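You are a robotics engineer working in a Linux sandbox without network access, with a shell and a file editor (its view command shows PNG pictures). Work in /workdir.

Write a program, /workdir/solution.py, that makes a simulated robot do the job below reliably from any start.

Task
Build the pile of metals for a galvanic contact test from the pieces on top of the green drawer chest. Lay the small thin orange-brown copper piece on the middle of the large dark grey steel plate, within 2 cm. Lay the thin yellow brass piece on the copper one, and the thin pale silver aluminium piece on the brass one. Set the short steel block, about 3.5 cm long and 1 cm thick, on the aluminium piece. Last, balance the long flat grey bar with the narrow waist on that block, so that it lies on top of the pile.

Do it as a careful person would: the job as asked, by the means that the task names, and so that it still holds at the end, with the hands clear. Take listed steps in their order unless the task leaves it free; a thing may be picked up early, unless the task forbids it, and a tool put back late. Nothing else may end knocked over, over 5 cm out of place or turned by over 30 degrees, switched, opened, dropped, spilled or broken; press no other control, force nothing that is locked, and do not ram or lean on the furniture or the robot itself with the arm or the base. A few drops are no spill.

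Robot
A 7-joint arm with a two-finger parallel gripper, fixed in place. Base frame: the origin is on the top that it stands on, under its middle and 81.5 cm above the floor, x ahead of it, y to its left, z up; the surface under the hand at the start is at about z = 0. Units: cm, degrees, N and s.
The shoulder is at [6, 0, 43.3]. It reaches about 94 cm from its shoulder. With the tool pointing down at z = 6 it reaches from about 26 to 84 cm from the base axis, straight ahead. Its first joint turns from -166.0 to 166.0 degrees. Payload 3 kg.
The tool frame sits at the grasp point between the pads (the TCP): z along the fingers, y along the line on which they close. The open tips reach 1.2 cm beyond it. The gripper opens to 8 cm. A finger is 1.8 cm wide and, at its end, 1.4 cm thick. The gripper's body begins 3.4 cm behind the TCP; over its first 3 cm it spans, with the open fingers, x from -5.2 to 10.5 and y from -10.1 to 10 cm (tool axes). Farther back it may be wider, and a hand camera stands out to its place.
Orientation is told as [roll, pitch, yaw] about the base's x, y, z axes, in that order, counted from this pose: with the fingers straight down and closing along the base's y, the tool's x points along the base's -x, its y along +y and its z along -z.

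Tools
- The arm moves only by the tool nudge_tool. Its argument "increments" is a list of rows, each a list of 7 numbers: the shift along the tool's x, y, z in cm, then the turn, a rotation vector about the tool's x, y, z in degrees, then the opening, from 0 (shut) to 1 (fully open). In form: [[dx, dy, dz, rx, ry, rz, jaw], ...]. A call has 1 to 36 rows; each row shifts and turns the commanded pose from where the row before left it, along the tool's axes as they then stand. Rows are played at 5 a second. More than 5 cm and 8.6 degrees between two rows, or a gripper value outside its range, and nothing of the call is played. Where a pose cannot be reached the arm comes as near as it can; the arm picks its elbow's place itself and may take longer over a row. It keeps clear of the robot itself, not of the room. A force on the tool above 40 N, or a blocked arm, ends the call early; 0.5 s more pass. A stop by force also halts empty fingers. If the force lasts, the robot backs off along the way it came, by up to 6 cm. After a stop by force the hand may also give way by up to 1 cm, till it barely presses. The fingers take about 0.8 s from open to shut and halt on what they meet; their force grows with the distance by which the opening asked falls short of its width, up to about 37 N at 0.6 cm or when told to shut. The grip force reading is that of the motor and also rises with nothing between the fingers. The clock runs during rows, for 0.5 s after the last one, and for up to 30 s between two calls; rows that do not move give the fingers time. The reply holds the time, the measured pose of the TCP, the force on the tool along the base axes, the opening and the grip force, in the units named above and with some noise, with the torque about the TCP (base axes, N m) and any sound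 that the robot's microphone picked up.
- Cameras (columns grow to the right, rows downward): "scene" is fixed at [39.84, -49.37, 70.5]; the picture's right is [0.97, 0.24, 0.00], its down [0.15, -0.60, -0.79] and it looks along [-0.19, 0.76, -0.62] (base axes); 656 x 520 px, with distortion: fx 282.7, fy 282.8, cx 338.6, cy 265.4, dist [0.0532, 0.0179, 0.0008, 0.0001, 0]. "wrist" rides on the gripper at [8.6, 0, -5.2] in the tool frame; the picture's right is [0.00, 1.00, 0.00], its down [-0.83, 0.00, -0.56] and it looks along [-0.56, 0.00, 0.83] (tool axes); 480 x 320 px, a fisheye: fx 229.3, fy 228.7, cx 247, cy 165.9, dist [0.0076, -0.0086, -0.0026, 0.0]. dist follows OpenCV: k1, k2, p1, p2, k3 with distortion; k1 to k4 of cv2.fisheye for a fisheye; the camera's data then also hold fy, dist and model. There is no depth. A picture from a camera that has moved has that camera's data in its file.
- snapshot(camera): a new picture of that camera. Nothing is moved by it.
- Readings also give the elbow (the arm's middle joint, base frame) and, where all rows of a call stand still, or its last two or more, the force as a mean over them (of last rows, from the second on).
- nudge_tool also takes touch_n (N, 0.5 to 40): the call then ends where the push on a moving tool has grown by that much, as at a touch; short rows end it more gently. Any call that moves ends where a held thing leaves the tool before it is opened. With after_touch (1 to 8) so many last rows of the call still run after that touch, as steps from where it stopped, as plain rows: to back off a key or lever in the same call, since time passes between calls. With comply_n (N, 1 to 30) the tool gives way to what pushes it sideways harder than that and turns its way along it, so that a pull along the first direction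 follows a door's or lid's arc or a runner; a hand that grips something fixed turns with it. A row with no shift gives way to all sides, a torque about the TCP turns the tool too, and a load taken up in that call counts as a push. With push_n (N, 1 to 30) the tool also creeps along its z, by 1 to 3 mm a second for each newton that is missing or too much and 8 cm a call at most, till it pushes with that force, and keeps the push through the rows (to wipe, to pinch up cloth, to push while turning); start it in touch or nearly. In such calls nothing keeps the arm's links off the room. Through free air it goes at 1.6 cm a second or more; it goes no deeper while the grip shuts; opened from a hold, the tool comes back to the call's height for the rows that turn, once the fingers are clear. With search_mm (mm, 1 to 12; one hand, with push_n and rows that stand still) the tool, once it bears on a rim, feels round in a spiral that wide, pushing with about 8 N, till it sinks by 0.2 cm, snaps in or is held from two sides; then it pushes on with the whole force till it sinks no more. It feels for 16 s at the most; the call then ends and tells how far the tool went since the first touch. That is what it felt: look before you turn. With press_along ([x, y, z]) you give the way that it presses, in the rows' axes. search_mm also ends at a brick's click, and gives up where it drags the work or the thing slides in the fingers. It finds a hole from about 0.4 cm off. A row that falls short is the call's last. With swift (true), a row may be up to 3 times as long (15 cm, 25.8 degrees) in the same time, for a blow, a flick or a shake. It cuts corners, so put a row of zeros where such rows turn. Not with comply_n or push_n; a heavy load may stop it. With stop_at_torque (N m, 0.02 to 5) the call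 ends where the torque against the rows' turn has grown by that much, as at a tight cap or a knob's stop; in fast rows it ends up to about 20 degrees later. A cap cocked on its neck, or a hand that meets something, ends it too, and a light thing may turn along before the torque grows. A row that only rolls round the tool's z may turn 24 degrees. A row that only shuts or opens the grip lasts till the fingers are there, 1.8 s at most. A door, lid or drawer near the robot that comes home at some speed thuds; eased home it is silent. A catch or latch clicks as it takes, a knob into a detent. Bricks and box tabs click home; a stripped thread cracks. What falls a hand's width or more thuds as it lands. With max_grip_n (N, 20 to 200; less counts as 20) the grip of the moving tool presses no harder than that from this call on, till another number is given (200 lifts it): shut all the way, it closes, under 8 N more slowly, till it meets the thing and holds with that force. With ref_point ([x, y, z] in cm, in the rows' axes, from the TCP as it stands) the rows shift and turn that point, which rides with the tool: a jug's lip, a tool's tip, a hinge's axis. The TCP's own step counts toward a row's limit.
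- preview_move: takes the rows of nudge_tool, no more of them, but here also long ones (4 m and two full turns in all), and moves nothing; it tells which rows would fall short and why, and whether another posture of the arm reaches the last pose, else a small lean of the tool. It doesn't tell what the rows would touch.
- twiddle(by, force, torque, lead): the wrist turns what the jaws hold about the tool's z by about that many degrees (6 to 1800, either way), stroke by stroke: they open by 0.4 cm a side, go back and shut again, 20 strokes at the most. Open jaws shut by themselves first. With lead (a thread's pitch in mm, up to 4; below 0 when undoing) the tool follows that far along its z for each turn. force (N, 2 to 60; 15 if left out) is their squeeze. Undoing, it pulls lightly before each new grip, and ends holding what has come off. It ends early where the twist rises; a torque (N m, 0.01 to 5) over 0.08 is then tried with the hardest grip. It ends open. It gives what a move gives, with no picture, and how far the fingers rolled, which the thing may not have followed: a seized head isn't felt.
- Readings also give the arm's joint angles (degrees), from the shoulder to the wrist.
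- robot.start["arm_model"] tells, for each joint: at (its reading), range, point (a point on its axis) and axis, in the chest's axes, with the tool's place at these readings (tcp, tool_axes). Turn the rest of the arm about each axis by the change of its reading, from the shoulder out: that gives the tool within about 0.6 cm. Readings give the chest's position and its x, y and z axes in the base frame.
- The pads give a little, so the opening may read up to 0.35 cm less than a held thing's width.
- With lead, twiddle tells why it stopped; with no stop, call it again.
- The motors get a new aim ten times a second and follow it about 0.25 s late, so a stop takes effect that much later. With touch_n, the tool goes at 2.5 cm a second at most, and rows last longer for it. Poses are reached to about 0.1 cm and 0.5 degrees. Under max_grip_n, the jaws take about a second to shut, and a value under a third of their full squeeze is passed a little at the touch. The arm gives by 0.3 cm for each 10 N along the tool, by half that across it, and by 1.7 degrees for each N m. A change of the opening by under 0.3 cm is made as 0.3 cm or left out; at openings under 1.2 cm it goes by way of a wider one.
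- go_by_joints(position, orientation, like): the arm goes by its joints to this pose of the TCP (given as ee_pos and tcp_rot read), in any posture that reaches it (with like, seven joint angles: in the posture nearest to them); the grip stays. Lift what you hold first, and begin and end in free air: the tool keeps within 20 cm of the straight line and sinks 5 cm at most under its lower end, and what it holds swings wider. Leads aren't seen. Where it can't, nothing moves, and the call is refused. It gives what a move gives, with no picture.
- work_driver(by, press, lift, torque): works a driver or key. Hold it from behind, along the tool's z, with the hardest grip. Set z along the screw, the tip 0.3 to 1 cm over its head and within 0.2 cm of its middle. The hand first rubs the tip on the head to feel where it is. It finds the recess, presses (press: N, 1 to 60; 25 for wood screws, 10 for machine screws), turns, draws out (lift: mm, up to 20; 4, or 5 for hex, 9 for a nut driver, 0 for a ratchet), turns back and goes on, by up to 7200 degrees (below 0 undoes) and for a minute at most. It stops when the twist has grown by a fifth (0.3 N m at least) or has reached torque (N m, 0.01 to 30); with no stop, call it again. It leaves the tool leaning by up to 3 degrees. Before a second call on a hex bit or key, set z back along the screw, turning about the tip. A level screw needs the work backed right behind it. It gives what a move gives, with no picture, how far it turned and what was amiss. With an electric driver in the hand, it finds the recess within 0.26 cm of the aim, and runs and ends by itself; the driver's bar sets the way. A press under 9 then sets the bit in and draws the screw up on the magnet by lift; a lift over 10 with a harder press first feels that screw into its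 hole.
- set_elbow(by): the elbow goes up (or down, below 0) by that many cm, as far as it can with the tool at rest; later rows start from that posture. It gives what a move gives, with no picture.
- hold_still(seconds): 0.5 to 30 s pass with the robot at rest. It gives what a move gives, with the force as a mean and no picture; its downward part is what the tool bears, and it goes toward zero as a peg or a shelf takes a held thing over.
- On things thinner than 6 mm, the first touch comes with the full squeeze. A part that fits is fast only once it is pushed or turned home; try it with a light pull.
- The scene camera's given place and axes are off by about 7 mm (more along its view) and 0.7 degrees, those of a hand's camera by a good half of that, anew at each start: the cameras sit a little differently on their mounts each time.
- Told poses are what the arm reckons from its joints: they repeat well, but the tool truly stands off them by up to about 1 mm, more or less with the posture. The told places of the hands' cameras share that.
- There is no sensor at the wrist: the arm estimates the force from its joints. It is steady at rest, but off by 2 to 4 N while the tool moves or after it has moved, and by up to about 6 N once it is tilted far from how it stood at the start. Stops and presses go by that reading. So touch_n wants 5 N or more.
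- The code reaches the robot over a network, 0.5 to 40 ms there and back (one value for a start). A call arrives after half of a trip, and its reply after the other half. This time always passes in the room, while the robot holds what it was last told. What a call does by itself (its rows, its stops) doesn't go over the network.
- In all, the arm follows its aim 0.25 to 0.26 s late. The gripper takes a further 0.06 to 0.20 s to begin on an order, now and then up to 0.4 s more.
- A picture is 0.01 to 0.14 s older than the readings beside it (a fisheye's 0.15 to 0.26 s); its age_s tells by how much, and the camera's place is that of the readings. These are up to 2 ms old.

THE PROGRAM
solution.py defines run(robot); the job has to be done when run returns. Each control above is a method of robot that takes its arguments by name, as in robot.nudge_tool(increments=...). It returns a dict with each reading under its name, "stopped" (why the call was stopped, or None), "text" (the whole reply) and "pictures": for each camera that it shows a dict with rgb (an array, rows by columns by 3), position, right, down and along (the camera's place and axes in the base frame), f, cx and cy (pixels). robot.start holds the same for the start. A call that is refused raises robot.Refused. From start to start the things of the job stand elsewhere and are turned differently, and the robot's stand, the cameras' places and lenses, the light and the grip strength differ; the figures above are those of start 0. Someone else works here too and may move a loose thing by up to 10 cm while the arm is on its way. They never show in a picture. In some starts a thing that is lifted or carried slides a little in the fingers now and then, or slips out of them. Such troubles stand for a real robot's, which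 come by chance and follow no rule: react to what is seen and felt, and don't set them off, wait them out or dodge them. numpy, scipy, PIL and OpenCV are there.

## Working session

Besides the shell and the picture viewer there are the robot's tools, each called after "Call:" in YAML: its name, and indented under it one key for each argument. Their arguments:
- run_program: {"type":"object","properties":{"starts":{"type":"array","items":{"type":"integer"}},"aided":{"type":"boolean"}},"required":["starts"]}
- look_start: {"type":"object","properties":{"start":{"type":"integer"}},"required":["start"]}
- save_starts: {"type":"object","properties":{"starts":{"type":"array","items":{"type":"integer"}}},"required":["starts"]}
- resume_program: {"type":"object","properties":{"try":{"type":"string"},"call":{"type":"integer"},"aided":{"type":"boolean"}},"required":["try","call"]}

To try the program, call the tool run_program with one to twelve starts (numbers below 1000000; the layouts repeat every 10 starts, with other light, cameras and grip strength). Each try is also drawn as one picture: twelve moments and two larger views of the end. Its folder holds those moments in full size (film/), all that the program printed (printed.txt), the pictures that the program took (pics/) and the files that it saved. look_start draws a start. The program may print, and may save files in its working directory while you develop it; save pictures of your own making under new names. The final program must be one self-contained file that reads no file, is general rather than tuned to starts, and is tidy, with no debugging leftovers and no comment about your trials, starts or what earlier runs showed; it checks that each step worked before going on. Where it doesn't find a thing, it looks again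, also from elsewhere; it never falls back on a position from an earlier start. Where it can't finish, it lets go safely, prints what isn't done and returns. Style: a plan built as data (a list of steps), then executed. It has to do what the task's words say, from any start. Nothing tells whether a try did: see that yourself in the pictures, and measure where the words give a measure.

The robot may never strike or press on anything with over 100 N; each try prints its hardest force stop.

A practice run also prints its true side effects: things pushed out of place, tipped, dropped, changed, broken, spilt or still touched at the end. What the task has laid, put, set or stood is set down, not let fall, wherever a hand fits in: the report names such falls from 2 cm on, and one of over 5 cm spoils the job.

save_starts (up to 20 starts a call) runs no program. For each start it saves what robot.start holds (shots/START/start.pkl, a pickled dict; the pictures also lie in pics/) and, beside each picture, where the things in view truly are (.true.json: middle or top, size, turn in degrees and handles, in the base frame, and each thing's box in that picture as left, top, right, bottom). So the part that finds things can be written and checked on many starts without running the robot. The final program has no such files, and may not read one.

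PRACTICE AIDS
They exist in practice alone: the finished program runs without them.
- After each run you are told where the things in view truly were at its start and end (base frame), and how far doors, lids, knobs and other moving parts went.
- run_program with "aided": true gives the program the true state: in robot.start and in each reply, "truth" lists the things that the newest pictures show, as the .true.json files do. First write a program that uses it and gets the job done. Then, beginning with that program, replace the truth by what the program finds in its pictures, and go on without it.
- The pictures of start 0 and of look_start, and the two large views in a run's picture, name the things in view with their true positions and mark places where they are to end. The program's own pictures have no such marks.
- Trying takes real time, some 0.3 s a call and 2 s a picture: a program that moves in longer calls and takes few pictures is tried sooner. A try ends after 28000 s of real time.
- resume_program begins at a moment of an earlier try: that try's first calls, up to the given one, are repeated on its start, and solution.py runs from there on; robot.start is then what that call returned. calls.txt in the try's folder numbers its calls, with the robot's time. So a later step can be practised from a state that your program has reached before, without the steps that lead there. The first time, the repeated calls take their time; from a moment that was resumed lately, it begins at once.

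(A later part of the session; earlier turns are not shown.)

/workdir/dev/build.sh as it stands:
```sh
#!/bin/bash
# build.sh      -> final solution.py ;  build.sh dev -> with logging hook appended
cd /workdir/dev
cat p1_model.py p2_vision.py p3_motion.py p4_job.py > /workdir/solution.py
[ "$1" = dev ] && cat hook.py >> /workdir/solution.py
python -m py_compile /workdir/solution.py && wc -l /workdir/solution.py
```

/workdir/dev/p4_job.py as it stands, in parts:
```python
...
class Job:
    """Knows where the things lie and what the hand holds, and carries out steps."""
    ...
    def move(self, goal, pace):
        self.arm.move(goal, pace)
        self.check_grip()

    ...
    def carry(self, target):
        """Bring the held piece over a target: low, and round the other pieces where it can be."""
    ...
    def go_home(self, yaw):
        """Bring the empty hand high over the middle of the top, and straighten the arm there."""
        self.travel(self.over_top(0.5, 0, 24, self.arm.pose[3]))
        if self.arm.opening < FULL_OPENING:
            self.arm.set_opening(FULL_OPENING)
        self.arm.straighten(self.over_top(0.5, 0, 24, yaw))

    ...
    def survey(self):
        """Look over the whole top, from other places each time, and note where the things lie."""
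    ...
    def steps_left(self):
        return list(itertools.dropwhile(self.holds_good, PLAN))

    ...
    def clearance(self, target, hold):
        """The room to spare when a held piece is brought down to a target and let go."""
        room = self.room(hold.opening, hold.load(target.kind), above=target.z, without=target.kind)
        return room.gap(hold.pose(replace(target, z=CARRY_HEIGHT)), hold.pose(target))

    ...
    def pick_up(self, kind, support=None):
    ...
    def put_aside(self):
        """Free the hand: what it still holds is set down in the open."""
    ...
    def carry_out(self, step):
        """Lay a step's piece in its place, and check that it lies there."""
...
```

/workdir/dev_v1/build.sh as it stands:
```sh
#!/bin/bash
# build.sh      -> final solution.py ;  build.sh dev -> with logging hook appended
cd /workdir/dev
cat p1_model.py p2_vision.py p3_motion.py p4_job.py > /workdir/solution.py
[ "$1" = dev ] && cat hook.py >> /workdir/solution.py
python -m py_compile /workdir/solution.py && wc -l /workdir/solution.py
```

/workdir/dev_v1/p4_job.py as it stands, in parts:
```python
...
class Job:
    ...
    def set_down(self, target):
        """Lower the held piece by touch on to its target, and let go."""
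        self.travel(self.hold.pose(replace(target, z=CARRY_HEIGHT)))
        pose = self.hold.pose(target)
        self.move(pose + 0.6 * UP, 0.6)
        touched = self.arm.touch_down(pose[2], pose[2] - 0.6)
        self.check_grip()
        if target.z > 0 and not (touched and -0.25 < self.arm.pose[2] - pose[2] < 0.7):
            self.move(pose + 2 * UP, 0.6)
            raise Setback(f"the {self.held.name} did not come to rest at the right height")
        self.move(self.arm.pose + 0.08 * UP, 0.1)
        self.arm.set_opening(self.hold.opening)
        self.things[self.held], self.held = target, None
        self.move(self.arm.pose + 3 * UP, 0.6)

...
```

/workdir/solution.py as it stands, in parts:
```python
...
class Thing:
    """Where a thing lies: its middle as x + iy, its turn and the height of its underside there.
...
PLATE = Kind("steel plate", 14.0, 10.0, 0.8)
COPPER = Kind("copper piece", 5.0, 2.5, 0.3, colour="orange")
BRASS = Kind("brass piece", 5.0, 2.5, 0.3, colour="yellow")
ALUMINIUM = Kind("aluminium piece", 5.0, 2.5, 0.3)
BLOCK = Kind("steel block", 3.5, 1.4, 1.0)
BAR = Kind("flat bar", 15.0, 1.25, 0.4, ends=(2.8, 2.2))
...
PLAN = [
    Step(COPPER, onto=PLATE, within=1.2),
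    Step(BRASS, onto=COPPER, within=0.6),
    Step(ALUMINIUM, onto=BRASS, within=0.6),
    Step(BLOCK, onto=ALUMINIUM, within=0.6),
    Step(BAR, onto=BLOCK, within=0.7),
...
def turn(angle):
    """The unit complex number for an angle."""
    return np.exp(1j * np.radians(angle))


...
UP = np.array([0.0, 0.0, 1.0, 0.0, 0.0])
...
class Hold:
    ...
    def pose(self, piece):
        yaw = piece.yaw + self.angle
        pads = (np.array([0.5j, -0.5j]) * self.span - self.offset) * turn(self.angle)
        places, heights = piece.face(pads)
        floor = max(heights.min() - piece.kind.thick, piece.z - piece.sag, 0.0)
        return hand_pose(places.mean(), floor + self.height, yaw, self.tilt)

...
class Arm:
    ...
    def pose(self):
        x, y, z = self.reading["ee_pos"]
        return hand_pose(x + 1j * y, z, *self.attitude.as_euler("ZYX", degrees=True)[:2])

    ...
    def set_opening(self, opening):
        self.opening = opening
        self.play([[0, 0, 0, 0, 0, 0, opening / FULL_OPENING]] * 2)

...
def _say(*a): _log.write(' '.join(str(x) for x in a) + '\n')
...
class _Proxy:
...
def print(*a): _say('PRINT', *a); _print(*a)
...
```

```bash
        pose = self.choose_hold(self.known(kind), support)[1][-1]
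        self.go_home(pose[3])
        piece = self.confirm(kind, near=pose)
        hold, (entry, above, pose) = self.choose_hold(piece, support)
        self.failures[kind, hold.angle % 180, hold.tilt] += 1
        self.arm.set_opening(hold.opening)
        self.travel(entry)
        self.move(above, 0.8)
        deeper = 0.15 if piece.slope else 0.5 if piece.z in (0.0, PLATE.thick) else -0.05
        if self.arm.touch_down(pose[2], pose[2] - deeper):
            self.move(self.arm.pose + 0.08 * UP, 0.1)
        self.arm.set_opening(0.0)
        del self.things[kind]
        narrowest = kind.width if hold.awkward else hold.span
        if not 0.6 * narrowest < self.arm.width < hold.span + 0.35:
            self.arm.set_opening(hold.opening)
            self.move(entry, 0.8)
            raise Setback(f"the fingers did not close on the {kind.name}")
        self.failures[kind, hold.angle % 180, hold.tilt] -= 1
        self.held, self.hold = kind, replace(hold, height=self.arm.pose[2] - piece.z + piece.sag)
        self.move(above, 0.3)
        self.move(entry, 0.8)

    def set_down(self, target):
        """Lower the held piece by touch on to its target, and let go."""
        pose = self.hold.pose(target)
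        self.move(pose + 0.6 * UP, 0.6)
        touched = self.arm.touch_down(pose[2], pose[2] - 0.6 if target.z else tip_drop(pose[4]) - 0.5)
        self.check_grip()
        if target.z and not (touched and -0.25 < self.arm.pose[2] - pose[2] < 0.7):
            self.move(pose + 2 * UP, 0.6)
            raise Setback(f"the {self.held.name} did not come to rest at the right height")
        self.move(self.arm.pose + 0.08 * UP, 0.1)
        self.arm.set_opening(self.hold.opening)
        if not self.hold.awkward:
            self.things[self.held] = target
        self.held = None
        self.move(self.arm.pose + 3 * UP, 0.6)

    def put_aside(self):
        """Free the hand: what it still holds is set down in the open."""
        if self.slipped():
            self.held = None
        if self.held:
            spot = self.free_spot()
            self.carry(spot)
            self.set_down(spot)

    def carry_out(self, step):
        """Lay a step's piece in its place, and check that it lies there."""
        strays = [self.things[later.piece] for later in PLAN[PLAN.index(step) + 1:]
                  if later.piece in self.things and self.things[later.piece].z > 0]
        if strays:
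            self.pick_up(max(strays, key=lambda thing: thing.top).kind)
            raise Setback(f"the {self.held.name} lay in the way")
        support = self.known(step.onto)
        self.pick_up(step.piece, support)
        self.carry(self.target_on(support))
        self.check_load()
        target = self.target_on(support)
        if distance(self.arm.pose, self.hold.pose(replace(target, z=CARRY_HEIGHT))) > 0.3:
            self.carry(target)
        self.set_down(target)
        self.check(step)

    def check(self, step):
        self.confirm(step.piece, near=self.arm.pose)
        if not self.holds_good(step):
            raise Setback(f"the {step.piece.name} lies off the middle of the {step.onto.name}")

    def let_go(self):
        """Leave the hand empty and clear, as far as that can be done."""
        with suppress(Setback, self.arm.robot.Refused):
            self.put_aside()
        with suppress(Setback, self.arm.robot.Refused):
            if self.held:
                self.arm.touch_down(self.hold.height, self.hold.height - 0.5)
                self.arm.set_opening(self.hold.opening)
                self.held = None
            self.go_home(self.arm.pose[3])


def run(robot):
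    job = Job(robot)
    for _ in range(ROUNDS):
        try:
            job.put_aside()
            job.survey()
            steps = job.steps_left()
            if not steps:
                break
            if steps != PLAN:
                job.check(PLAN[-len(steps) - 1])
            for step in steps:
                job.carry_out(step)
                print(f"The {step.piece.name} lies on the {step.onto.name}.")
        except (Setback, robot.Refused) as setback:
            print(f"Looking again: {setback}.")
    job.let_go()
    for step in job.steps_left():
        print(f"Not done: the {step.piece.name} is not on the {step.onto.name}.")
E
sed -i 's/^def search(kind, views, top, supports):/def search(kind, views, top, supports, hints=()):/; s/m = _search(kind, views, top, supports)/t0 = _tm.process_time(); m = _search(kind, views, top, supports, hints)/; s/for t, s in m\[:3\]))/for t, s in m[:3]), "%.1fs" % (_tm.process_time() - t0))/' hook.py
python - <<'E'
s=open('hook.py').read()
s=s.replace("""def _fmt(t): return '%s(%.2f %.2f y%.1f z%.2f)' % (t.kind.name[:7], t.place.real, t.place.imag, t.yaw, t.z) if t else 'None'""","""def _fmt(t): return '%s(%.2f %.2f y%.1f z%.2f%s)' % (t.kind.name[:7], t.place.real, t.place.imag, t.yaw, t.z, ' sag%.2f' % t.sag if t.slope else '') if t else 'None'""")
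s=s.replace("t['yaw'], t['foot_top_z'][0]); old","t['yaw'], round(t['centre'][2] - k.thick / 2, 2) if t['foot_top_z'][1] - t['foot_top_z'][0] > k.thick + .05 else t['foot_top_z'][0]); old")
s=s.replace("if max(reach) > 1: _say('   FIT'","if max(reach) > 1: _say('   FIT'")
s=s.replace("hold=j.hold and vars(j.hold))","hold=j.hold and vars(j.hold), things={k.name: (t.place, t.yaw, t.z, t.slope) for k, t in j.things.items()})")
open('hook.py','w').write(s)
s=open('fake.py').read()
s=s.replace("Arm.swivel=property(lambda a:np.sign(top.wall)*max(SWIVELS,key=lambda v:Room(top,[],8).forearm_gap(a.pose[None],v)[0])); ","").replace("Job.measure_hold=lambda j,v:None","Job.check_load=lambda j:None; Job.check_plate=lambda j,v:None")
open('fake.py','w').write(s)
E
./build.sh dev; time python fake.py 1 0 1 3 4 5 6 7 8 9 2>&1 | grep -v "lies on" | cut -c1-120
```

```text
1463 /workdir/solution.py
== start 0
   grip copper piece [ 47.9  36.1   1.4 135.   -8. ] angle 0
   release [  8.3  35.6   2.3 177.   -8. ] yaw -3
   grip brass piece [36.5 20.4  1.4 61.  -8. ] angle 0
   release [  8.3  35.6   2.6 177.   -8. ] yaw -3
   grip aluminium piece [26.6  9.   1.5 81.  16. ] angle 0
   release [ 8.5 35.6  3.  -3.  16. ] yaw -183
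   grip steel block [ 15.2  45.6   1.3 154.    0. ] angle -75
Looking again: the steel block needs a better grip.
   release [ 22.   33.1   1.4 154.    0. ] yaw 49
   grip steel block [22.2 33.4  1.4 49.  -8. ] angle 0
   release [  8.3  35.6   3.2 177.   -8. ] yaw 177
   grip flat bar [ 34.1  44.6   1.3 142.    0. ] angle 0
   release [  8.6  35.6   4.1 177.    0. ] yaw 177
(117, 8.27274203300476)
== start 1
   grip copper piece [34.4 -8.3  1.3 90.   0. ] angle 0
   release [52.5 16.8  2.2 81.   0. ] yaw -99
   grip brass piece [46.  -8.8  1.3 34.   0. ] angle 0
   release [52.5 16.8  2.5 81.   0. ] yaw -99
   grip aluminium piece [ 35.7  12.1   1.3 148.    0. ] angle 0
   release [52.5 16.8  2.8 81.   0. ] yaw -99
   grip steel block [ 25.6  -5.    1.5 143.  -16. ] angle 0
   release [ 52.5  16.9   3.3  81.  -16. ] yaw 81
   grip flat bar [ 63.4  -7.8   1.3 -46.    0. ] angle 0
   release [52.5 16.8  4.1 81.   0. ] yaw 81
(88, 3.8384976387023926)
== start 3
   grip copper piece [ 45.7 -10.3   1.3  90.    0. ] angle 0
   release [ 29.6   9.7   2.2 143.    0. ] yaw -37
   grip brass piece [ 30.1  -9.2   1.3 105.    0. ] angle 0
   release [ 29.6   9.7   2.5 143.    0. ] yaw -37
   grip aluminium piece [27.3 -1.6  1.4  3.   8. ] angle -0
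   release [ 29.3   9.9   2.9 -37.    8. ] yaw -37
   grip steel block [49.4 24.4  1.4 45.  -8. ] angle 0
   release [ 30.    9.4   3.2 143.   -8. ] yaw 143
   grip flat bar [60.9 18.6  1.3 37.   0. ] angle -0
   release [ 29.6   9.7   4.1 143.    0. ] yaw 143
(84, 3.7589845657348633)
== start 4
   grip copper piece [ 37.6 -12.4   1.3  90.    0. ] angle 0
   release [ 43.9  19.7   2.2 103.    0. ] yaw -77
   grip brass piece [ 29.  -15.6   1.3 -46.    0. ] angle 0
   release [ 43.6  20.9   2.5 103.    0. ] yaw -77
   grip aluminium piece [ 25.8  -0.9   1.5 146.  -16. ] angle 0
   release [ 43.3  22.2   3.  103.  -16. ] yaw 103
   grip steel block [ 27.   22.2   1.5 104.  -16. ] angle -90
   release [ 43.6  21.    3.3 103.  -16. ] yaw -167
   grip flat bar [ 52.6  -5.3   1.3 161.    0. ] angle 0
   release [43.  19.9  4.1 58.   0. ] yaw 58
(96, 8.006722450256348)
== start 5
   grip copper piece [ 59.2  49.4   1.3 135.    0. ] angle 0
   release [32.1 45.7  2.2 90.   0. ] yaw -90
   grip brass piece [ 23.8  17.5   1.4 174.   -8. ] angle -90
   release [ 31.8  45.7   2.6 180.   -8. ] yaw -90
   grip aluminium piece [21.6 38.1  1.3 32.   0. ] angle 0
   release [32.1 45.7  2.8 90.   0. ] yaw 90
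   grip steel block [11.3 21.1  1.6 74.  48. ] angle 25
Looking again: the steel block needs a better grip.
   release [17.1 34.4  1.7 74.  48. ] yaw -131
   grip steel block [16.4 33.1  1.3 49.   0. ] angle 0
   release [32.1 45.7  3.1 90.   0. ] yaw -90
   grip flat bar [ 39.4  61.7   1.3 163.    0. ] angle 0
   release [32.1 45.7  4.1 90.   0. ] yaw 90
(112, 7.923624038696289)
== start 6
   grip copper piece [74.2 -8.8  1.3 90.   0. ] angle 0
   release [ 50.7 -11.    2.2  -1.    0. ] yaw -181
   grip brass piece [ 25.6   2.5   1.5 -34.   16. ] angle -0
   release [ 50.6 -11.    2.7  -1.   16. ] yaw -1
   grip aluminium piece [27.3  8.3  1.4  9.   8. ] angle 0
   release [ 50.4 -11.    2.9  -1.    8. ] yaw -1
   grip steel block [35.4  1.8  1.3 17.   0. ] angle 0
   release [ 50.7 -11.    3.1  -1.    0. ] yaw -1
   grip flat bar [73.1 13.6  1.3 57.   0. ] angle 0
   release [ 50.7 -11.    4.1  -1.    0. ] yaw -1
(88, 4.089437961578369)
== start 7
   grip copper piece [ 50.6 -56.1   1.3  45.    0. ] angle 0
   release [ 40.7 -20.8   2.2 -38.    0. ] yaw -218
   grip brass piece [  5.1 -21.7   1.5 -55.   16. ] angle -90
   release [  40.8  -20.7    2.7 -128.    16. ] yaw -218
   grip aluminium piece [ 14.7 -34.6   1.3  40.    0. ] angle 0
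   release [ 40.7 -20.8   2.8 -38.    0. ] yaw -218
   grip steel block [ 33.7 -32.    1.3 -11.    0. ] angle 0
   release [ 40.7 -20.8   3.1 -38.    0. ] yaw -218
   grip flat bar [ 54.8 -40.3   1.3 147.    0. ] angle 0
   release [ 40.7 -20.8   4.1 -38.    0. ] yaw -38
(91, 4.573695659637451)
== start 8
   grip copper piece [ 59.   45.2   1.3 135.    0. ] angle 0
   release [23.5 39.   2.2 34.   0. ] yaw -146
   grip brass piece [43.  25.7  1.3  7.   0. ] angle 0
   release [23.5 39.   2.5 34.   0. ] yaw -146
   grip aluminium piece [27.5  3.6  1.4 -2.   8. ] angle -90
   release [ 23.7  38.7   2.9 124.    8. ] yaw 34
   grip steel block [ 34.7  26.9   1.3 176.    0. ] angle 0
   release [23.5 39.   3.1 34.   0. ] yaw 34
   grip flat bar [44.4 64.7  1.3 -2.   0. ] angle 0
   release [23.5 39.   4.1 34.   0. ] yaw 34
(88, 3.8479580879211426)
== start 9
   grip copper piece [ 39.9 -61.4   1.3  45.    0. ] angle 0
   release [ 30.9 -47.    2.2  81.    0. ] yaw -99
   grip brass piece [ 30.8 -24.2   1.3 -76.    0. ] angle -90
   release [ 30.9 -47.    2.5 -24.    0. ] yaw -114
   grip aluminium piece [  14.9  -19.3    1.5 -111.    16. ] angle 90
   release [ 31.3 -47.2   3.  -24.   16. ] yaw -294
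   grip steel block [ 24.2  -6.8   1.5 -30.   16. ] angle 75
Looking again: the steel block needs a better grip.
   release [ 28.8 -12.1   1.6 -30.   16. ] yaw -285
   grip steel block [ 28.9 -12.1   1.3  75.    0. ] angle 0
   release [ 30.9 -47.    3.1  66.    0. ] yaw 66
   grip flat bar [ 37.9 -31.4   1.5   2.   16. ] angle 0
   release [ 30.8 -47.1   4.3  66.   16. ] yaw -114
(121, 9.17626690864563)
real	0m54.455s
user	0m53.346s
sys	0m0.599s
```

```bash
cd /workdir/dev; python - <<'E'
s=open('p4_job.py').read()
s=s.replace('''        if not self.hold.awkward:
            self.things[self.held] = target
        self.held = None
''','''        self.things[self.held], self.held = target, None
''')
open('p4_job.py','w').write(s)
E
cat > stage.py <<'E'

# ======== staging (practice only): drop pieces in awkward places, then survey
_SC = {(41, -21): (1, [(BRASS, 2.9, .3, 5), (ALUMINIUM, -3, 5.6, 80), (BLOCK, 7.15, 1, 90), (BAR, 2, -7, 70)]),
       (30, 10): (4, [(BAR, 2, 1.2, 20)]),
       (51, -11): (0, [(COPPER, 0, 5.5, 5), (BRASS, -7.8, 2, 45), (BLOCK, 7.6, -1, 10), (ALUMINIUM, None, 1.5, 70)]),
       (24, 39): (3, [(BLOCK, .5, 1.35, 10), (BAR, 1, -6.0, 5)]),
       (52, 17): (4, [(BAR, 3, 0.1, 3)])}
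def run(robot):
    robot = _Proxy(robot); job = Job(robot); job.survey(); P = job.things[PLATE]
    n, drops = _SC[min(_SC, key=lambda p: abs(complex(*p) - P.place))]; drops = list(drops)
    for _ in range(12):
        try:
            for step in job.steps_left():
                if PLAN.index(step) < n: job.carry_out(step)
            while drops:
                kind, u, v, yaw = drops[0]
                ref = job.things[BAR] if u is None else job.things[COPPER] if n and abs(u + 1j * v) < 4 else P
                job.pick_up(kind)
                t = max((Thing(kind, ref.place + complex(u or 0, v) * turn(ref.yaw), ref.yaw + yaw + f, 2.0) for f in (0, 180)), key=lambda t: min(job.clearance(t, job.hold), 1) - .001 * abs(job.hold.pose(t)[3] - job.arm.pose[3]))
                job.carry(t); job.arm.set_opening(job.hold.opening + 1); job.held = None; drops.pop(0)
                job.move(job.arm.pose + 3 * UP, 1)
            break
        except Setback as e:
            print(e); job.put_aside(); job.survey()
    _say('STAGED')
    job.take_stock = lambda v: None
    job.survey(); job.go_home(job.arm.pose[3]); job.arm.move(job.arm.pose + UP, 1)
E
./build.sh dev; cat stage.py >> ../solution.py
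```

```text
1461 /workdir/solution.py
```

Call:
run_program:
  starts: [7,3,6,8,1]
  aided: true

```text
start 7: the program ran to its end; ended at 1292 s after 1114 calls; force stops 0; side effects: none; picture: runs/011_start7/film.png
truly, at the start (base frame, cm): copper coupon middle [50.6, -56.1, 0.2], turned -135.0 degrees; mould base plate middle [40.7, -20.8, 0.4], turned 142.0 degrees; brass coupon middle [5.2, -21.8, 0.2], turned -145.0 degrees; aluminium coupon middle [14.7, -34.6, 0.2], turned -140.0 degrees; gauge block middle [33.7, -32.0, 0.5], turned 169.0 degrees; tensile bar middle [54.8, -40.3, 0.2], turned 147.0 degrees; tape measure middle [44.8, -37.6, 3.3], turned 150.0 degrees; specimen archive drawer A2 middle [39.4, -46.3, -11.1], slid to 0.0 (shut 0.0, open 33.5)
truly, at the end (base frame, cm): copper coupon middle [40.7, -20.8, 1.0], turned 142.0 degrees; mould base plate middle [40.7, -20.8, 0.4], turned 142.0 degrees; brass coupon middle [43.3, -22.4, 1.2], turned 150.0 degrees; aluminium coupon middle [27.4, -16.1, 0.2], turned -138.0 degrees; gauge block middle [33.7, -32.0, 0.5], turned 169.0 degrees; tensile bar middle [54.8, -40.3, 0.2], turned 147.0 degrees; tape measure middle [44.8, -37.6, 3.3], turned 150.0 degrees; specimen archive drawer A2 middle [39.4, -46.3, -11.1], slid to 0.0 (shut 0.0, open 33.5)
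truly, parts that move: specimen archive drawer A2 slides from 0 (shut) to 335 (open) mm: 0 at the start, 0 to 0 on the way, 0 at the end; specimen archive drawer A1 slides from 0 (shut) to 335 (open) mm: 0 at the start, 0 to 0 on the way, 0 at the end; specimen archive drawer A4 slides from 0 (shut) to 335 (open) mm: 0 at the start, 0 to 0 on the way, 0 at the end; specimen archive drawer A6 slides from 0 (shut) to 335 (open) mm: 0 at the start, 0 to 0 on the way, 0 at the end; specimen archive drawer A3 slides from 0 (shut) to 335 (open) mm: 0 at the start, 0 to 0 on the way, 0 at the end; specimen archive drawer A5 slides from 0 (shut) to 335 (open) mm: 0 at the start, 0 to 0 on the way, 0 at the end
the forearm does not get clear of the wall
the forearm does not get clear of the wall
the forearm does not get clear of the wall
the forearm does not get clear of the wall
the forearm does not get clear of the wall
the forearm does not get clear of the wall
the forearm does not get clear of the wall
the forearm does not get clear of the wall
the forearm does not get clear of the wall
the forearm does not get clear of the wall
the forearm does not get clear of the wall
the forearm does not get clear of the wall

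start 3: the program ran to its end; ended at 267 s after 204 calls; force stops 0; side effects: none; picture: runs/011_start3/film.png
truly, at the start (base frame, cm): copper coupon middle [45.7, -10.3, 0.2], turned -90.0 degrees; mould base plate middle [29.6, 9.7, 0.4], turned -17.0 degrees; brass coupon middle [30.1, -9.2, 0.2], turned -75.0 degrees; aluminium coupon middle [27.6, -1.6, 0.2], turned 3.0 degrees; gauge block middle [49.8, 24.8, 0.5], turned 45.0 degrees; tensile bar middle [60.9, 18.6, 0.2], turned 37.0 degrees; tape measure middle [67.0, 27.0, 3.3], turned 39.0 degrees; specimen archive drawer A2 middle [60.6, 0.1, -11.1], slid to 0.0 (shut 0.0, open 33.5); steel coupon middle [46.5, -5.9, -12.5], turned 80.0 degrees
truly, at the end (base frame, cm): mould base plate middle [29.6, 9.7, 0.4], turned -17.0 degrees; aluminium coupon middle [29.5, 9.5, 1.5], turned 74.0 degrees; gauge block middle [29.6, 9.2, 2.2], turned -108.0 degrees; tensile bar middle [27.6, 12.1, 1.0], turned 71.0 degrees; tape measure middle [67.0, 27.0, 3.3], turned 39.0 degrees; specimen archive drawer A2 middle [60.6, 0.1, -11.1], slid to 0.0 (shut 0.0, open 33.5); steel coupon middle [46.5, -5.9, -12.5], turned 80.0 degrees
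truly, parts that move: specimen archive drawer A2 slides from 0 (shut) to 335 (open) mm: 0 at the start, 0 to 0 on the way, 0 at the end; specimen archive drawer A4 slides from 0 (shut) to 335 (open) mm: 0 at the start, 0 to 0 on the way, 0 at the end; specimen archive drawer A1 slides from 0 (shut) to 335 (open) mm: 0 at the start, 0 to 0 on the way, 0 at the end; specimen archive drawer A6 slides from 0 (shut) to 335 (open) mm: 0 at the start, 0 to 0 on the way, 0 at the end; specimen archive drawer A3 slides from 0 (shut) to 335 (open) mm: 0 at the start, 0 to 0 on the way, 0 at the end; specimen archive drawer A5 slides from 0 (shut) to 335 (open) mm: 0 at the start, 0 to 0 on the way, 0 at the end

start 6: the program ran to its end; ended at 351 s after 293 calls; force stops 0; side effects: none; picture: runs/011_start6/film.png
truly, at the start (base frame, cm): copper coupon middle [74.2, -8.8, 0.2], turned -90.0 degrees; mould base plate middle [50.7, -11.0, 0.4], turned -1.0 degrees; brass coupon middle [25.7, 2.4, 0.2], turned -34.0 degrees; aluminium coupon middle [27.6, 8.4, 0.2], turned 9.0 degrees; gauge block middle [35.4, 1.8, 0.5], turned 17.0 degrees; tensile bar middle [73.1, 13.6, 0.2], turned 57.0 degrees
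truly, at the end (base frame, cm): 
truly, parts that move: specimen archive drawer A2 slides from 0 (shut) to 335 (open) mm: 0 at the start, 0 to 0 on the way, 0 at the end; specimen archive drawer A4 slides from 0 (shut) to 335 (open) mm: 0 at the start, 0 to 0 on the way, 0 at the end; specimen archive drawer A6 slides from 0 (shut) to 335 (open) mm: 0 at the start, 0 to 0 on the way, 0 at the end; specimen archive drawer A1 slides from 0 (shut) to 335 (open) mm: 0 at the start, 0 to 0 on the way, 0 at the end; specimen archive drawer A3 slides from 0 (shut) to 335 (open) mm: 0 at the start, 0 to 0 on the way, 0 at the end; specimen archive drawer A5 slides from 0 (shut) to 335 (open) mm: 0 at the start, 0 to 0 on the way, 0 at the end
stopped in row 5: the held thing left the tool; the commanded pose is now the measured one
stopped in row 3: the held thing left the tool; the commanded pose is now the measured one

start 8: the program ran to its end; ended at 387 s after 306 calls; force stops 0; side effects: none; picture: runs/011_start8/film.png
truly, at the start (base frame, cm): copper coupon middle [59.0, 45.2, 0.2], turned -45.0 degrees; mould base plate middle [23.5, 39.0, 0.4], turned -146.0 degrees; brass coupon middle [43.0, 25.7, 0.2], turned -173.0 degrees; aluminium coupon middle [27.8, 3.6, 0.2], turned -92.0 degrees; gauge block middle [34.7, 26.9, 0.5], turned 176.0 degrees; tensile bar middle [44.4, 64.7, 0.2], turned -2.0 degrees; wiring sheet middle [-23.6, 56.0, 31.9], its own corners [[-41.1, 60.7, 32.1], [-22.4, 38.1, 30.0], [-6.6, 51.8, 28.5], [-25.0, 74.1, 32.3]], 100% lying open; specimen archive drawer A1 middle [11.5, 4.6, -11.1], slid to 0.0 (shut 0.0, open 33.5)
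truly, at the end (base frame, cm): mould base plate middle [23.5, 39.0, 0.4], turned -146.0 degrees; aluminium coupon middle [23.7, 39.4, 1.6], turned 33.0 degrees; gauge block middle [25.9, 36.1, 1.3], turned -143.0 degrees; tensile bar middle [19.3, 43.8, 0.2], turned 34.0 degrees; specimen archive drawer A2 middle [46.3, 39.4, -11.1], slid to 0.0 (shut 0.0, open 33.5); tape measure middle [54.4, 67.4, 3.3], turned 0.0 degrees
truly, parts that move: specimen archive drawer A1 slides from 0 (shut) to 335 (open) mm: 0 at the start, 0 to 0 on the way, 0 at the end; specimen archive drawer A2 slides from 0 (shut) to 335 (open) mm: 0 at the start, 0 to 0 on the way, 0 at the end; specimen archive drawer A4 slides from 0 (shut) to 335 (open) mm: 0 at the start, 0 to 0 on the way, 0 at the end
stopped in row 19: the held thing left the tool; the commanded pose is now the measured one
stopped in row 3: the held thing left the tool; the commanded pose is now the measured one

start 1: the program ran to its end; ended at 423 s after 349 calls; force stops 0; side effects: none; picture: runs/011_start1/film.png
truly, at the start (base frame, cm): copper coupon middle [34.4, -8.3, 0.2], turned -90.0 degrees; mould base plate middle [52.5, 16.8, 0.4], turned 171.0 degrees; brass coupon middle [46.0, -8.8, 0.2], turned -146.0 degrees; aluminium coupon middle [35.7, 12.1, 0.2], turned -32.0 degrees; gauge block middle [25.7, -5.1, 0.5], turned 143.0 degrees; tensile bar middle [63.4, -7.8, 0.2], turned -46.0 degrees; tape measure middle [72.6, -12.7, 3.3], turned -43.0 degrees; specimen archive drawer A2 middle [60.6, -4.9, -11.1], slid to 0.0 (shut 0.0, open 33.5)
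truly, at the end (base frame, cm): mould base plate middle [52.5, 16.8, 0.4], turned 171.0 degrees; brass coupon middle [52.6, 16.9, 1.2], turned -100.0 degrees; aluminium coupon middle [53.1, 16.9, 1.5], turned -99.0 degrees; gauge block middle [53.3, 17.1, 2.2], turned 94.0 degrees; tensile bar middle [51.4, 20.3, 1.2], turned 74.0 degrees; tape measure middle [72.6, -12.7, 3.3], turned -43.0 degrees; specimen archive drawer A2 middle [60.6, -4.9, -11.1], slid to 0.0 (shut 0.0, open 33.5)
truly, parts that move: specimen archive drawer A2 slides from 0 (shut) to 335 (open) mm: 0 at the start, 0 to 0 on the way, 0 at the end; specimen archive drawer A4 slides from 0 (shut) to 335 (open) mm: 0 at the start, 0 to 0 on the way, 0 at the end; specimen archive drawer A1 slides from 0 (shut) to 335 (open) mm: 0 at the start, 0 to 0 on the way, 0 at the end; specimen archive drawer A3 slides from 0 (shut) to 335 (open) mm: 0 at the start, 0 to 0 on the way, 0 at the end; specimen archive drawer A5 slides from 0 (shut) to 335 (open) mm: 0 at the start, 0 to 0 on the way, 0 at the end; specimen archive drawer A6 slides from 0 (shut) to 335 (open) mm: 0 at the start, 0 to 0 on the way, 0 at the end
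stopped in row 13: the held thing left the tool; the commanded pose is now the measured one
stopped in row 3: the held thing left the tool; the commanded pose is now the measured one
```

```bash
cd /workdir; cat > dev/lg.sh <<'E'
#!/bin/bash
# lg.sh RUN FROMCALL TOCALL : raw log lines
sed -E 's/np\.(float64|complex128)//g; s/([0-9]\.[0-9]{2})[0-9]+/\1/g; s/; the commanded.*//' /workdir/runs/$1/log.txt | awk -v a=$2 -v b=$3 '{ if ($1 ~ /^[0-9]+$/) n=$1 } n>=a && n<=b' | grep -v -E "snapshot|miss" | cut -c1-${4:-140}
E
chmod +x dev/lg.sh; n=$(grep -B3 -m1 "PRINT the forearm" runs/011_start7/log.txt | head -1 | cut -d' ' -f1); echo $n; dev/lg.sh 011_start7 $((n-28)) $((n+10))
```

```text
138
110 nudge 2  [43.25, -22.21, 13.01] [0.3, 15.7, -122.3] F [3.6, -1.0, -0.9] w 7.96 0.2 [-51, 22, 18, 146, 34, 16, 56] wall 5.8  t 137.3  
111 nudge 2  [43.17, -25.88, 15.74] [-0.4, 12.0, -122.4] F [0.4, -1.3, -0.8] w 7.96 0.1 [-46, 18, 10, 143, 25, 21, 63] wall 7.7  t 138.2  
112 nudge 2  [42.93, -29.61, 18.49] [-0.1, 7.8, -122.3] F [1.1, 0.8, -0.1] w 7.96 0.0 [-43, 16, 4, 141, 16, 25, 68] wall 9.6  t 139.2  
113 nudge 2  [42.89, -33.22, 21.31] [0.1, 4.1, -122.8] F [1.5, -0.5, -0.8] w 7.96 0.1 [-42, 14, -1, 138, 9, 29, 73] wall 11.4  t 140.1  
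114 nudge 2  [42.84, -36.97, 23.99] [-0.1, -0.1, -122.4] F [1.0, -0.3, 0.2] w 7.96 0.2 [-40, 13, -4, 133, 2, 34, 76] wall 13.2  t 141.0  
115 go_by 0  [42.72, -36.95, 23.98] [0.0, -0.1, 40.0] F [1.6, 0.3, 1.2] w 7.96 0.0 [-48, 13, 2, 133, -1, 33, -85] wall 13.5  t 145.5  
116 nudge 2  [38.12, -36.57, 22.22] [-0.1, -0.1, 40.0] F [2.8, 0.4, -0.2] w 7.96 0.0 [-50, 11, 1, 140, 0, 28, -89] wall 15.9  t 146.6  
117 nudge 2  [33.41, -36.16, 20.34] [-0.1, -0.1, 39.9] F [1.6, -0.8, 2.0] w 7.96 0.1 [-52, 10, 0, 146, 0, 23, -93] wall 17.8  t 147.5  
118 nudge 2  [28.73, -35.81, 18.52] [0.2, 0.1, 40.0] F [1.3, -0.2, -0.3] w 7.96 0.0 [-55, 10, -2, 151, 1, 19, -98] wall 19.4  t 148.6  
119 nudge 2  [24.16, -35.41, 16.57] [-0.2, -0.2, 40.0] F [2.7, 0.5, 2.3] w 7.96 0.1 [-60, 11, -2, 156, 3, 13, -105] wall 21.3  t 149.6  
120 nudge 2  [19.34, -35.19, 14.88] [0.2, 0.1, 40.1] F [2.9, -0.2, 0.6] w 7.96 0.1 [-65, 13, -3, 159, 4, 9, -112] wall 23.8  t 150.5  
121 nudge 2  [14.92, -34.68, 12.98] [0.2, 0.1, 40.0] F [3.2, -0.6, -0.2] w 7.96 0.1 [-73, 16, -2, 161, 4, 4, -119] wall 26.9  t 151.4  
122 nudge 3  [14.86, -34.73, 7.57] [-0.2, -0.1, 40.0] F [1.9, 2.0, 1.6] w 7.96 0.0 [-76, 28, 1, 157, 4, -5, -119] wall 27.9  t 152.6  
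   FIT alumini(14.72 -34.66 y40.0 z0.00) score 0.88 grey moved 0.10 err(0.02 -0.06 y0.0 z0.00)
HOLD aluminium piece Hold(angle=0, tilt=0, offset=(0j), height=(1.25), span=(2.5), opening=(4.5), awkward=False) [0. 0. 3. 0. 0.]
125 nudge 2  [14.85, -34.71, 7.6] [-0.2, -0.1, 40.0] F [2.0, 2.0, 1.5] w 4.46 0.2 [-76, 28, 1, 157, 4, -5, -119] wall 27.9  t 155.0  
126 nudge 2  [14.67, -34.6, 4.23] [-0.1, -0.1, 40.0] F [1.3, -0.2, 1.2] w 4.46 0.1 [-77, 36, 1, 154, 4, -10, -119] wall 27.9  t 156.0  
127 nudge 4  [14.7, -34.69, 1.68] [0.3, 0.1, 40.0] F [2.2, 1.6, 1.0] w 4.46 0.1 [-76, 41, 1, 151, 3, -12, -118] wall 28.0  t 157.3  
128 nudge 10 touch [14.73, -34.71, 1.27] [-0.2, -0.1, 40.5] F [0.3, 1.4, 2.5] w 4.46 0.1 [-77, 42, 1, 150, 2, -13, -119] wall 28.0  t 159.5 
129 nudge 1  [14.72, -34.68, 1.36] [-0.2, -0.1, 40.5] F [1.1, 1.2, 1.5] w 4.46 0.1 [-77, 42, 1, 151, 2, -13, -119] wall 28.0  t 160.3  
130 nudge 2  [14.73, -34.66, 1.34] [0.3, 0.1, 40.5] F [1.6, 1.1, 1.2] w 2.38 44.0 [-76, 42, 1, 151, 3, -12, -119] wall 27.9  t 161.6  
131 nudge 2  [14.74, -34.66, 1.7] [-0.2, -0.2, 40.0] F [1.2, 0.1, -0.3] w 2.38 43.9 [-77, 41, 1, 151, 3, -12, -118] wall 28.0  t 162.5  
132 nudge 4  [14.72, -34.68, 4.26] [-0.2, -0.1, 40.0] F [1.0, -1.7, 0.1] w 2.38 44.2 [-76, 36, 1, 154, 2, -10, -118] wall 28.0  t 163.9  
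133 nudge 12  [32.77, -21.31, 4.57] [0.2, 0.2, 41.4] F [-0.5, -1.4, -0.4] w 2.38 44.1 [-40, 35, 6, 156, 19, -11, -95] wall 8.0  t 166.8  
134 nudge 3  [37.34, -17.76, 4.83] [-0.2, 0.0, 41.9] F [1.2, 0.3, -0.8] w 2.38 44.1 [-30, 35, 6, 153, 22, -9, -90] wall 3.1  t 167.9  
135 go_by 0  [37.36, -17.77, 4.81] [-0.2, 0.0, 41.9] F [0.6, -0.8, 2.5] w 2.38 44.3 [-30, 35, 6, 153, 22, -9, -90] wall 3.1  t 169.2  
136 go_by 0  [37.37, -17.77, 4.8] [-0.3, 0.0, 41.9] F [1.2, 0.2, -0.2] w 2.38 43.9 [-30, 35, 6, 153, 22, -9, -90] wall 3.1  t 170.4  
137 go_by 0  [37.36, -17.76, 4.78] [-0.3, 0.0, 41.9] F [1.2, -1.8, 0.5] w 2.38 44.1 [-30, 35, 6, 153, 22, -9, -90] wall 3.1  t 171.6  
138 go_by 0  [37.37, -17.77, 4.74] [-0.3, 0.0, 41.9] F [-0.5, -1.0, 1.0] w 2.38 44.6 [-30, 35, 6, 153, 22, -9, -90] wall 3.1  t 172.7  
139 go_by 0  [37.37, -17.76, 4.73] [-0.3, 0.0, 41.9] F [1.9, -0.4, -0.1] w 2.38 44.2 [-30, 35, 6, 153, 22, -9, -90] wall 3.1  t 173.9  
140 go_by 0  [37.37, -17.75, 4.71] [-0.3, 0.0, 41.9] F [1.0, -1.5, 0.7] w 2.38 44.7 [-30, 35, 6, 153, 22, -9, -90] wall 3.1  t 175.0  
PRINT the forearm does not get clear of the wall
141 nudge 6  [27.41, -16.14, 4.95] [-0.2, -0.1, 41.9] F [1.8, -0.1, -0.9] w 2.38 43.5 [-44, 36, 9, 167, 14, -23, -91] wall 8.8  t 176.8  
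SET alumini(27.45 -16.15 y41.9 z0.00) Hold(angle=0, tilt=0, offset=(0j), height=(1.34), span=(2.5), opening=(4.5), awkward=False) [ 27.45 -1
142 nudge 6  [27.5, -16.2, 1.94] [0.2, 0.2, 41.9] F [0.6, -0.1, 2.1] w 2.38 44.4 [-43, 43, 8, 163, 13, -26, -91] wall 8.7  t 178.5  
143 nudge 12 touch [27.49, -16.21, 1.32] [0.2, 0.2, 41.9] F [2.6, -0.4, 1.1] w 2.38 44.0 [-43, 45, 8, 162, 13, -27, -91] wall 8.7  t 180.9 s
144 nudge 1  [27.5, -16.2, 1.42] [-0.2, 0.0, 41.9] F [0.5, -0.8, -1.2] w 2.38 43.7 [-44, 45, 8, 162, 12, -28, -91] wall 8.8  t 181.7  
145 nudge 2  [27.5, -16.2, 1.41] [-0.2, 0.0, 41.9] F [0.6, -0.8, -1.2] w 4.46 0.1 [-44, 45, 8, 162, 12, -28, -91] wall 8.8  t 182.8  
146 nudge 6  [27.51, -16.21, 4.41] [0.1, 0.2, 41.9] F [0.5, 0.4, -0.9] w 4.46 0.0 [-43, 37, 8, 166, 13, -23, -90] wall 8.8  t 184.5  
147 nudge 3  [32.59, -23.09, 11.02] [0.3, 0.1, 41.9] F [2.5, -0.1, -0.4] w 4.46 0.0 [-37, 20, 0, 160, 13, 0, -93] wall 9.8  t 185.7  
148 nudge 2  [35.11, -26.62, 14.22] [-0.1, -0.1, 41.9] F [0.1, -1.6, -1.8] w 4.46 0.1 [-35, 16, -6, 155, 10, 9, -92] wall 10.7  t 186.6  
```

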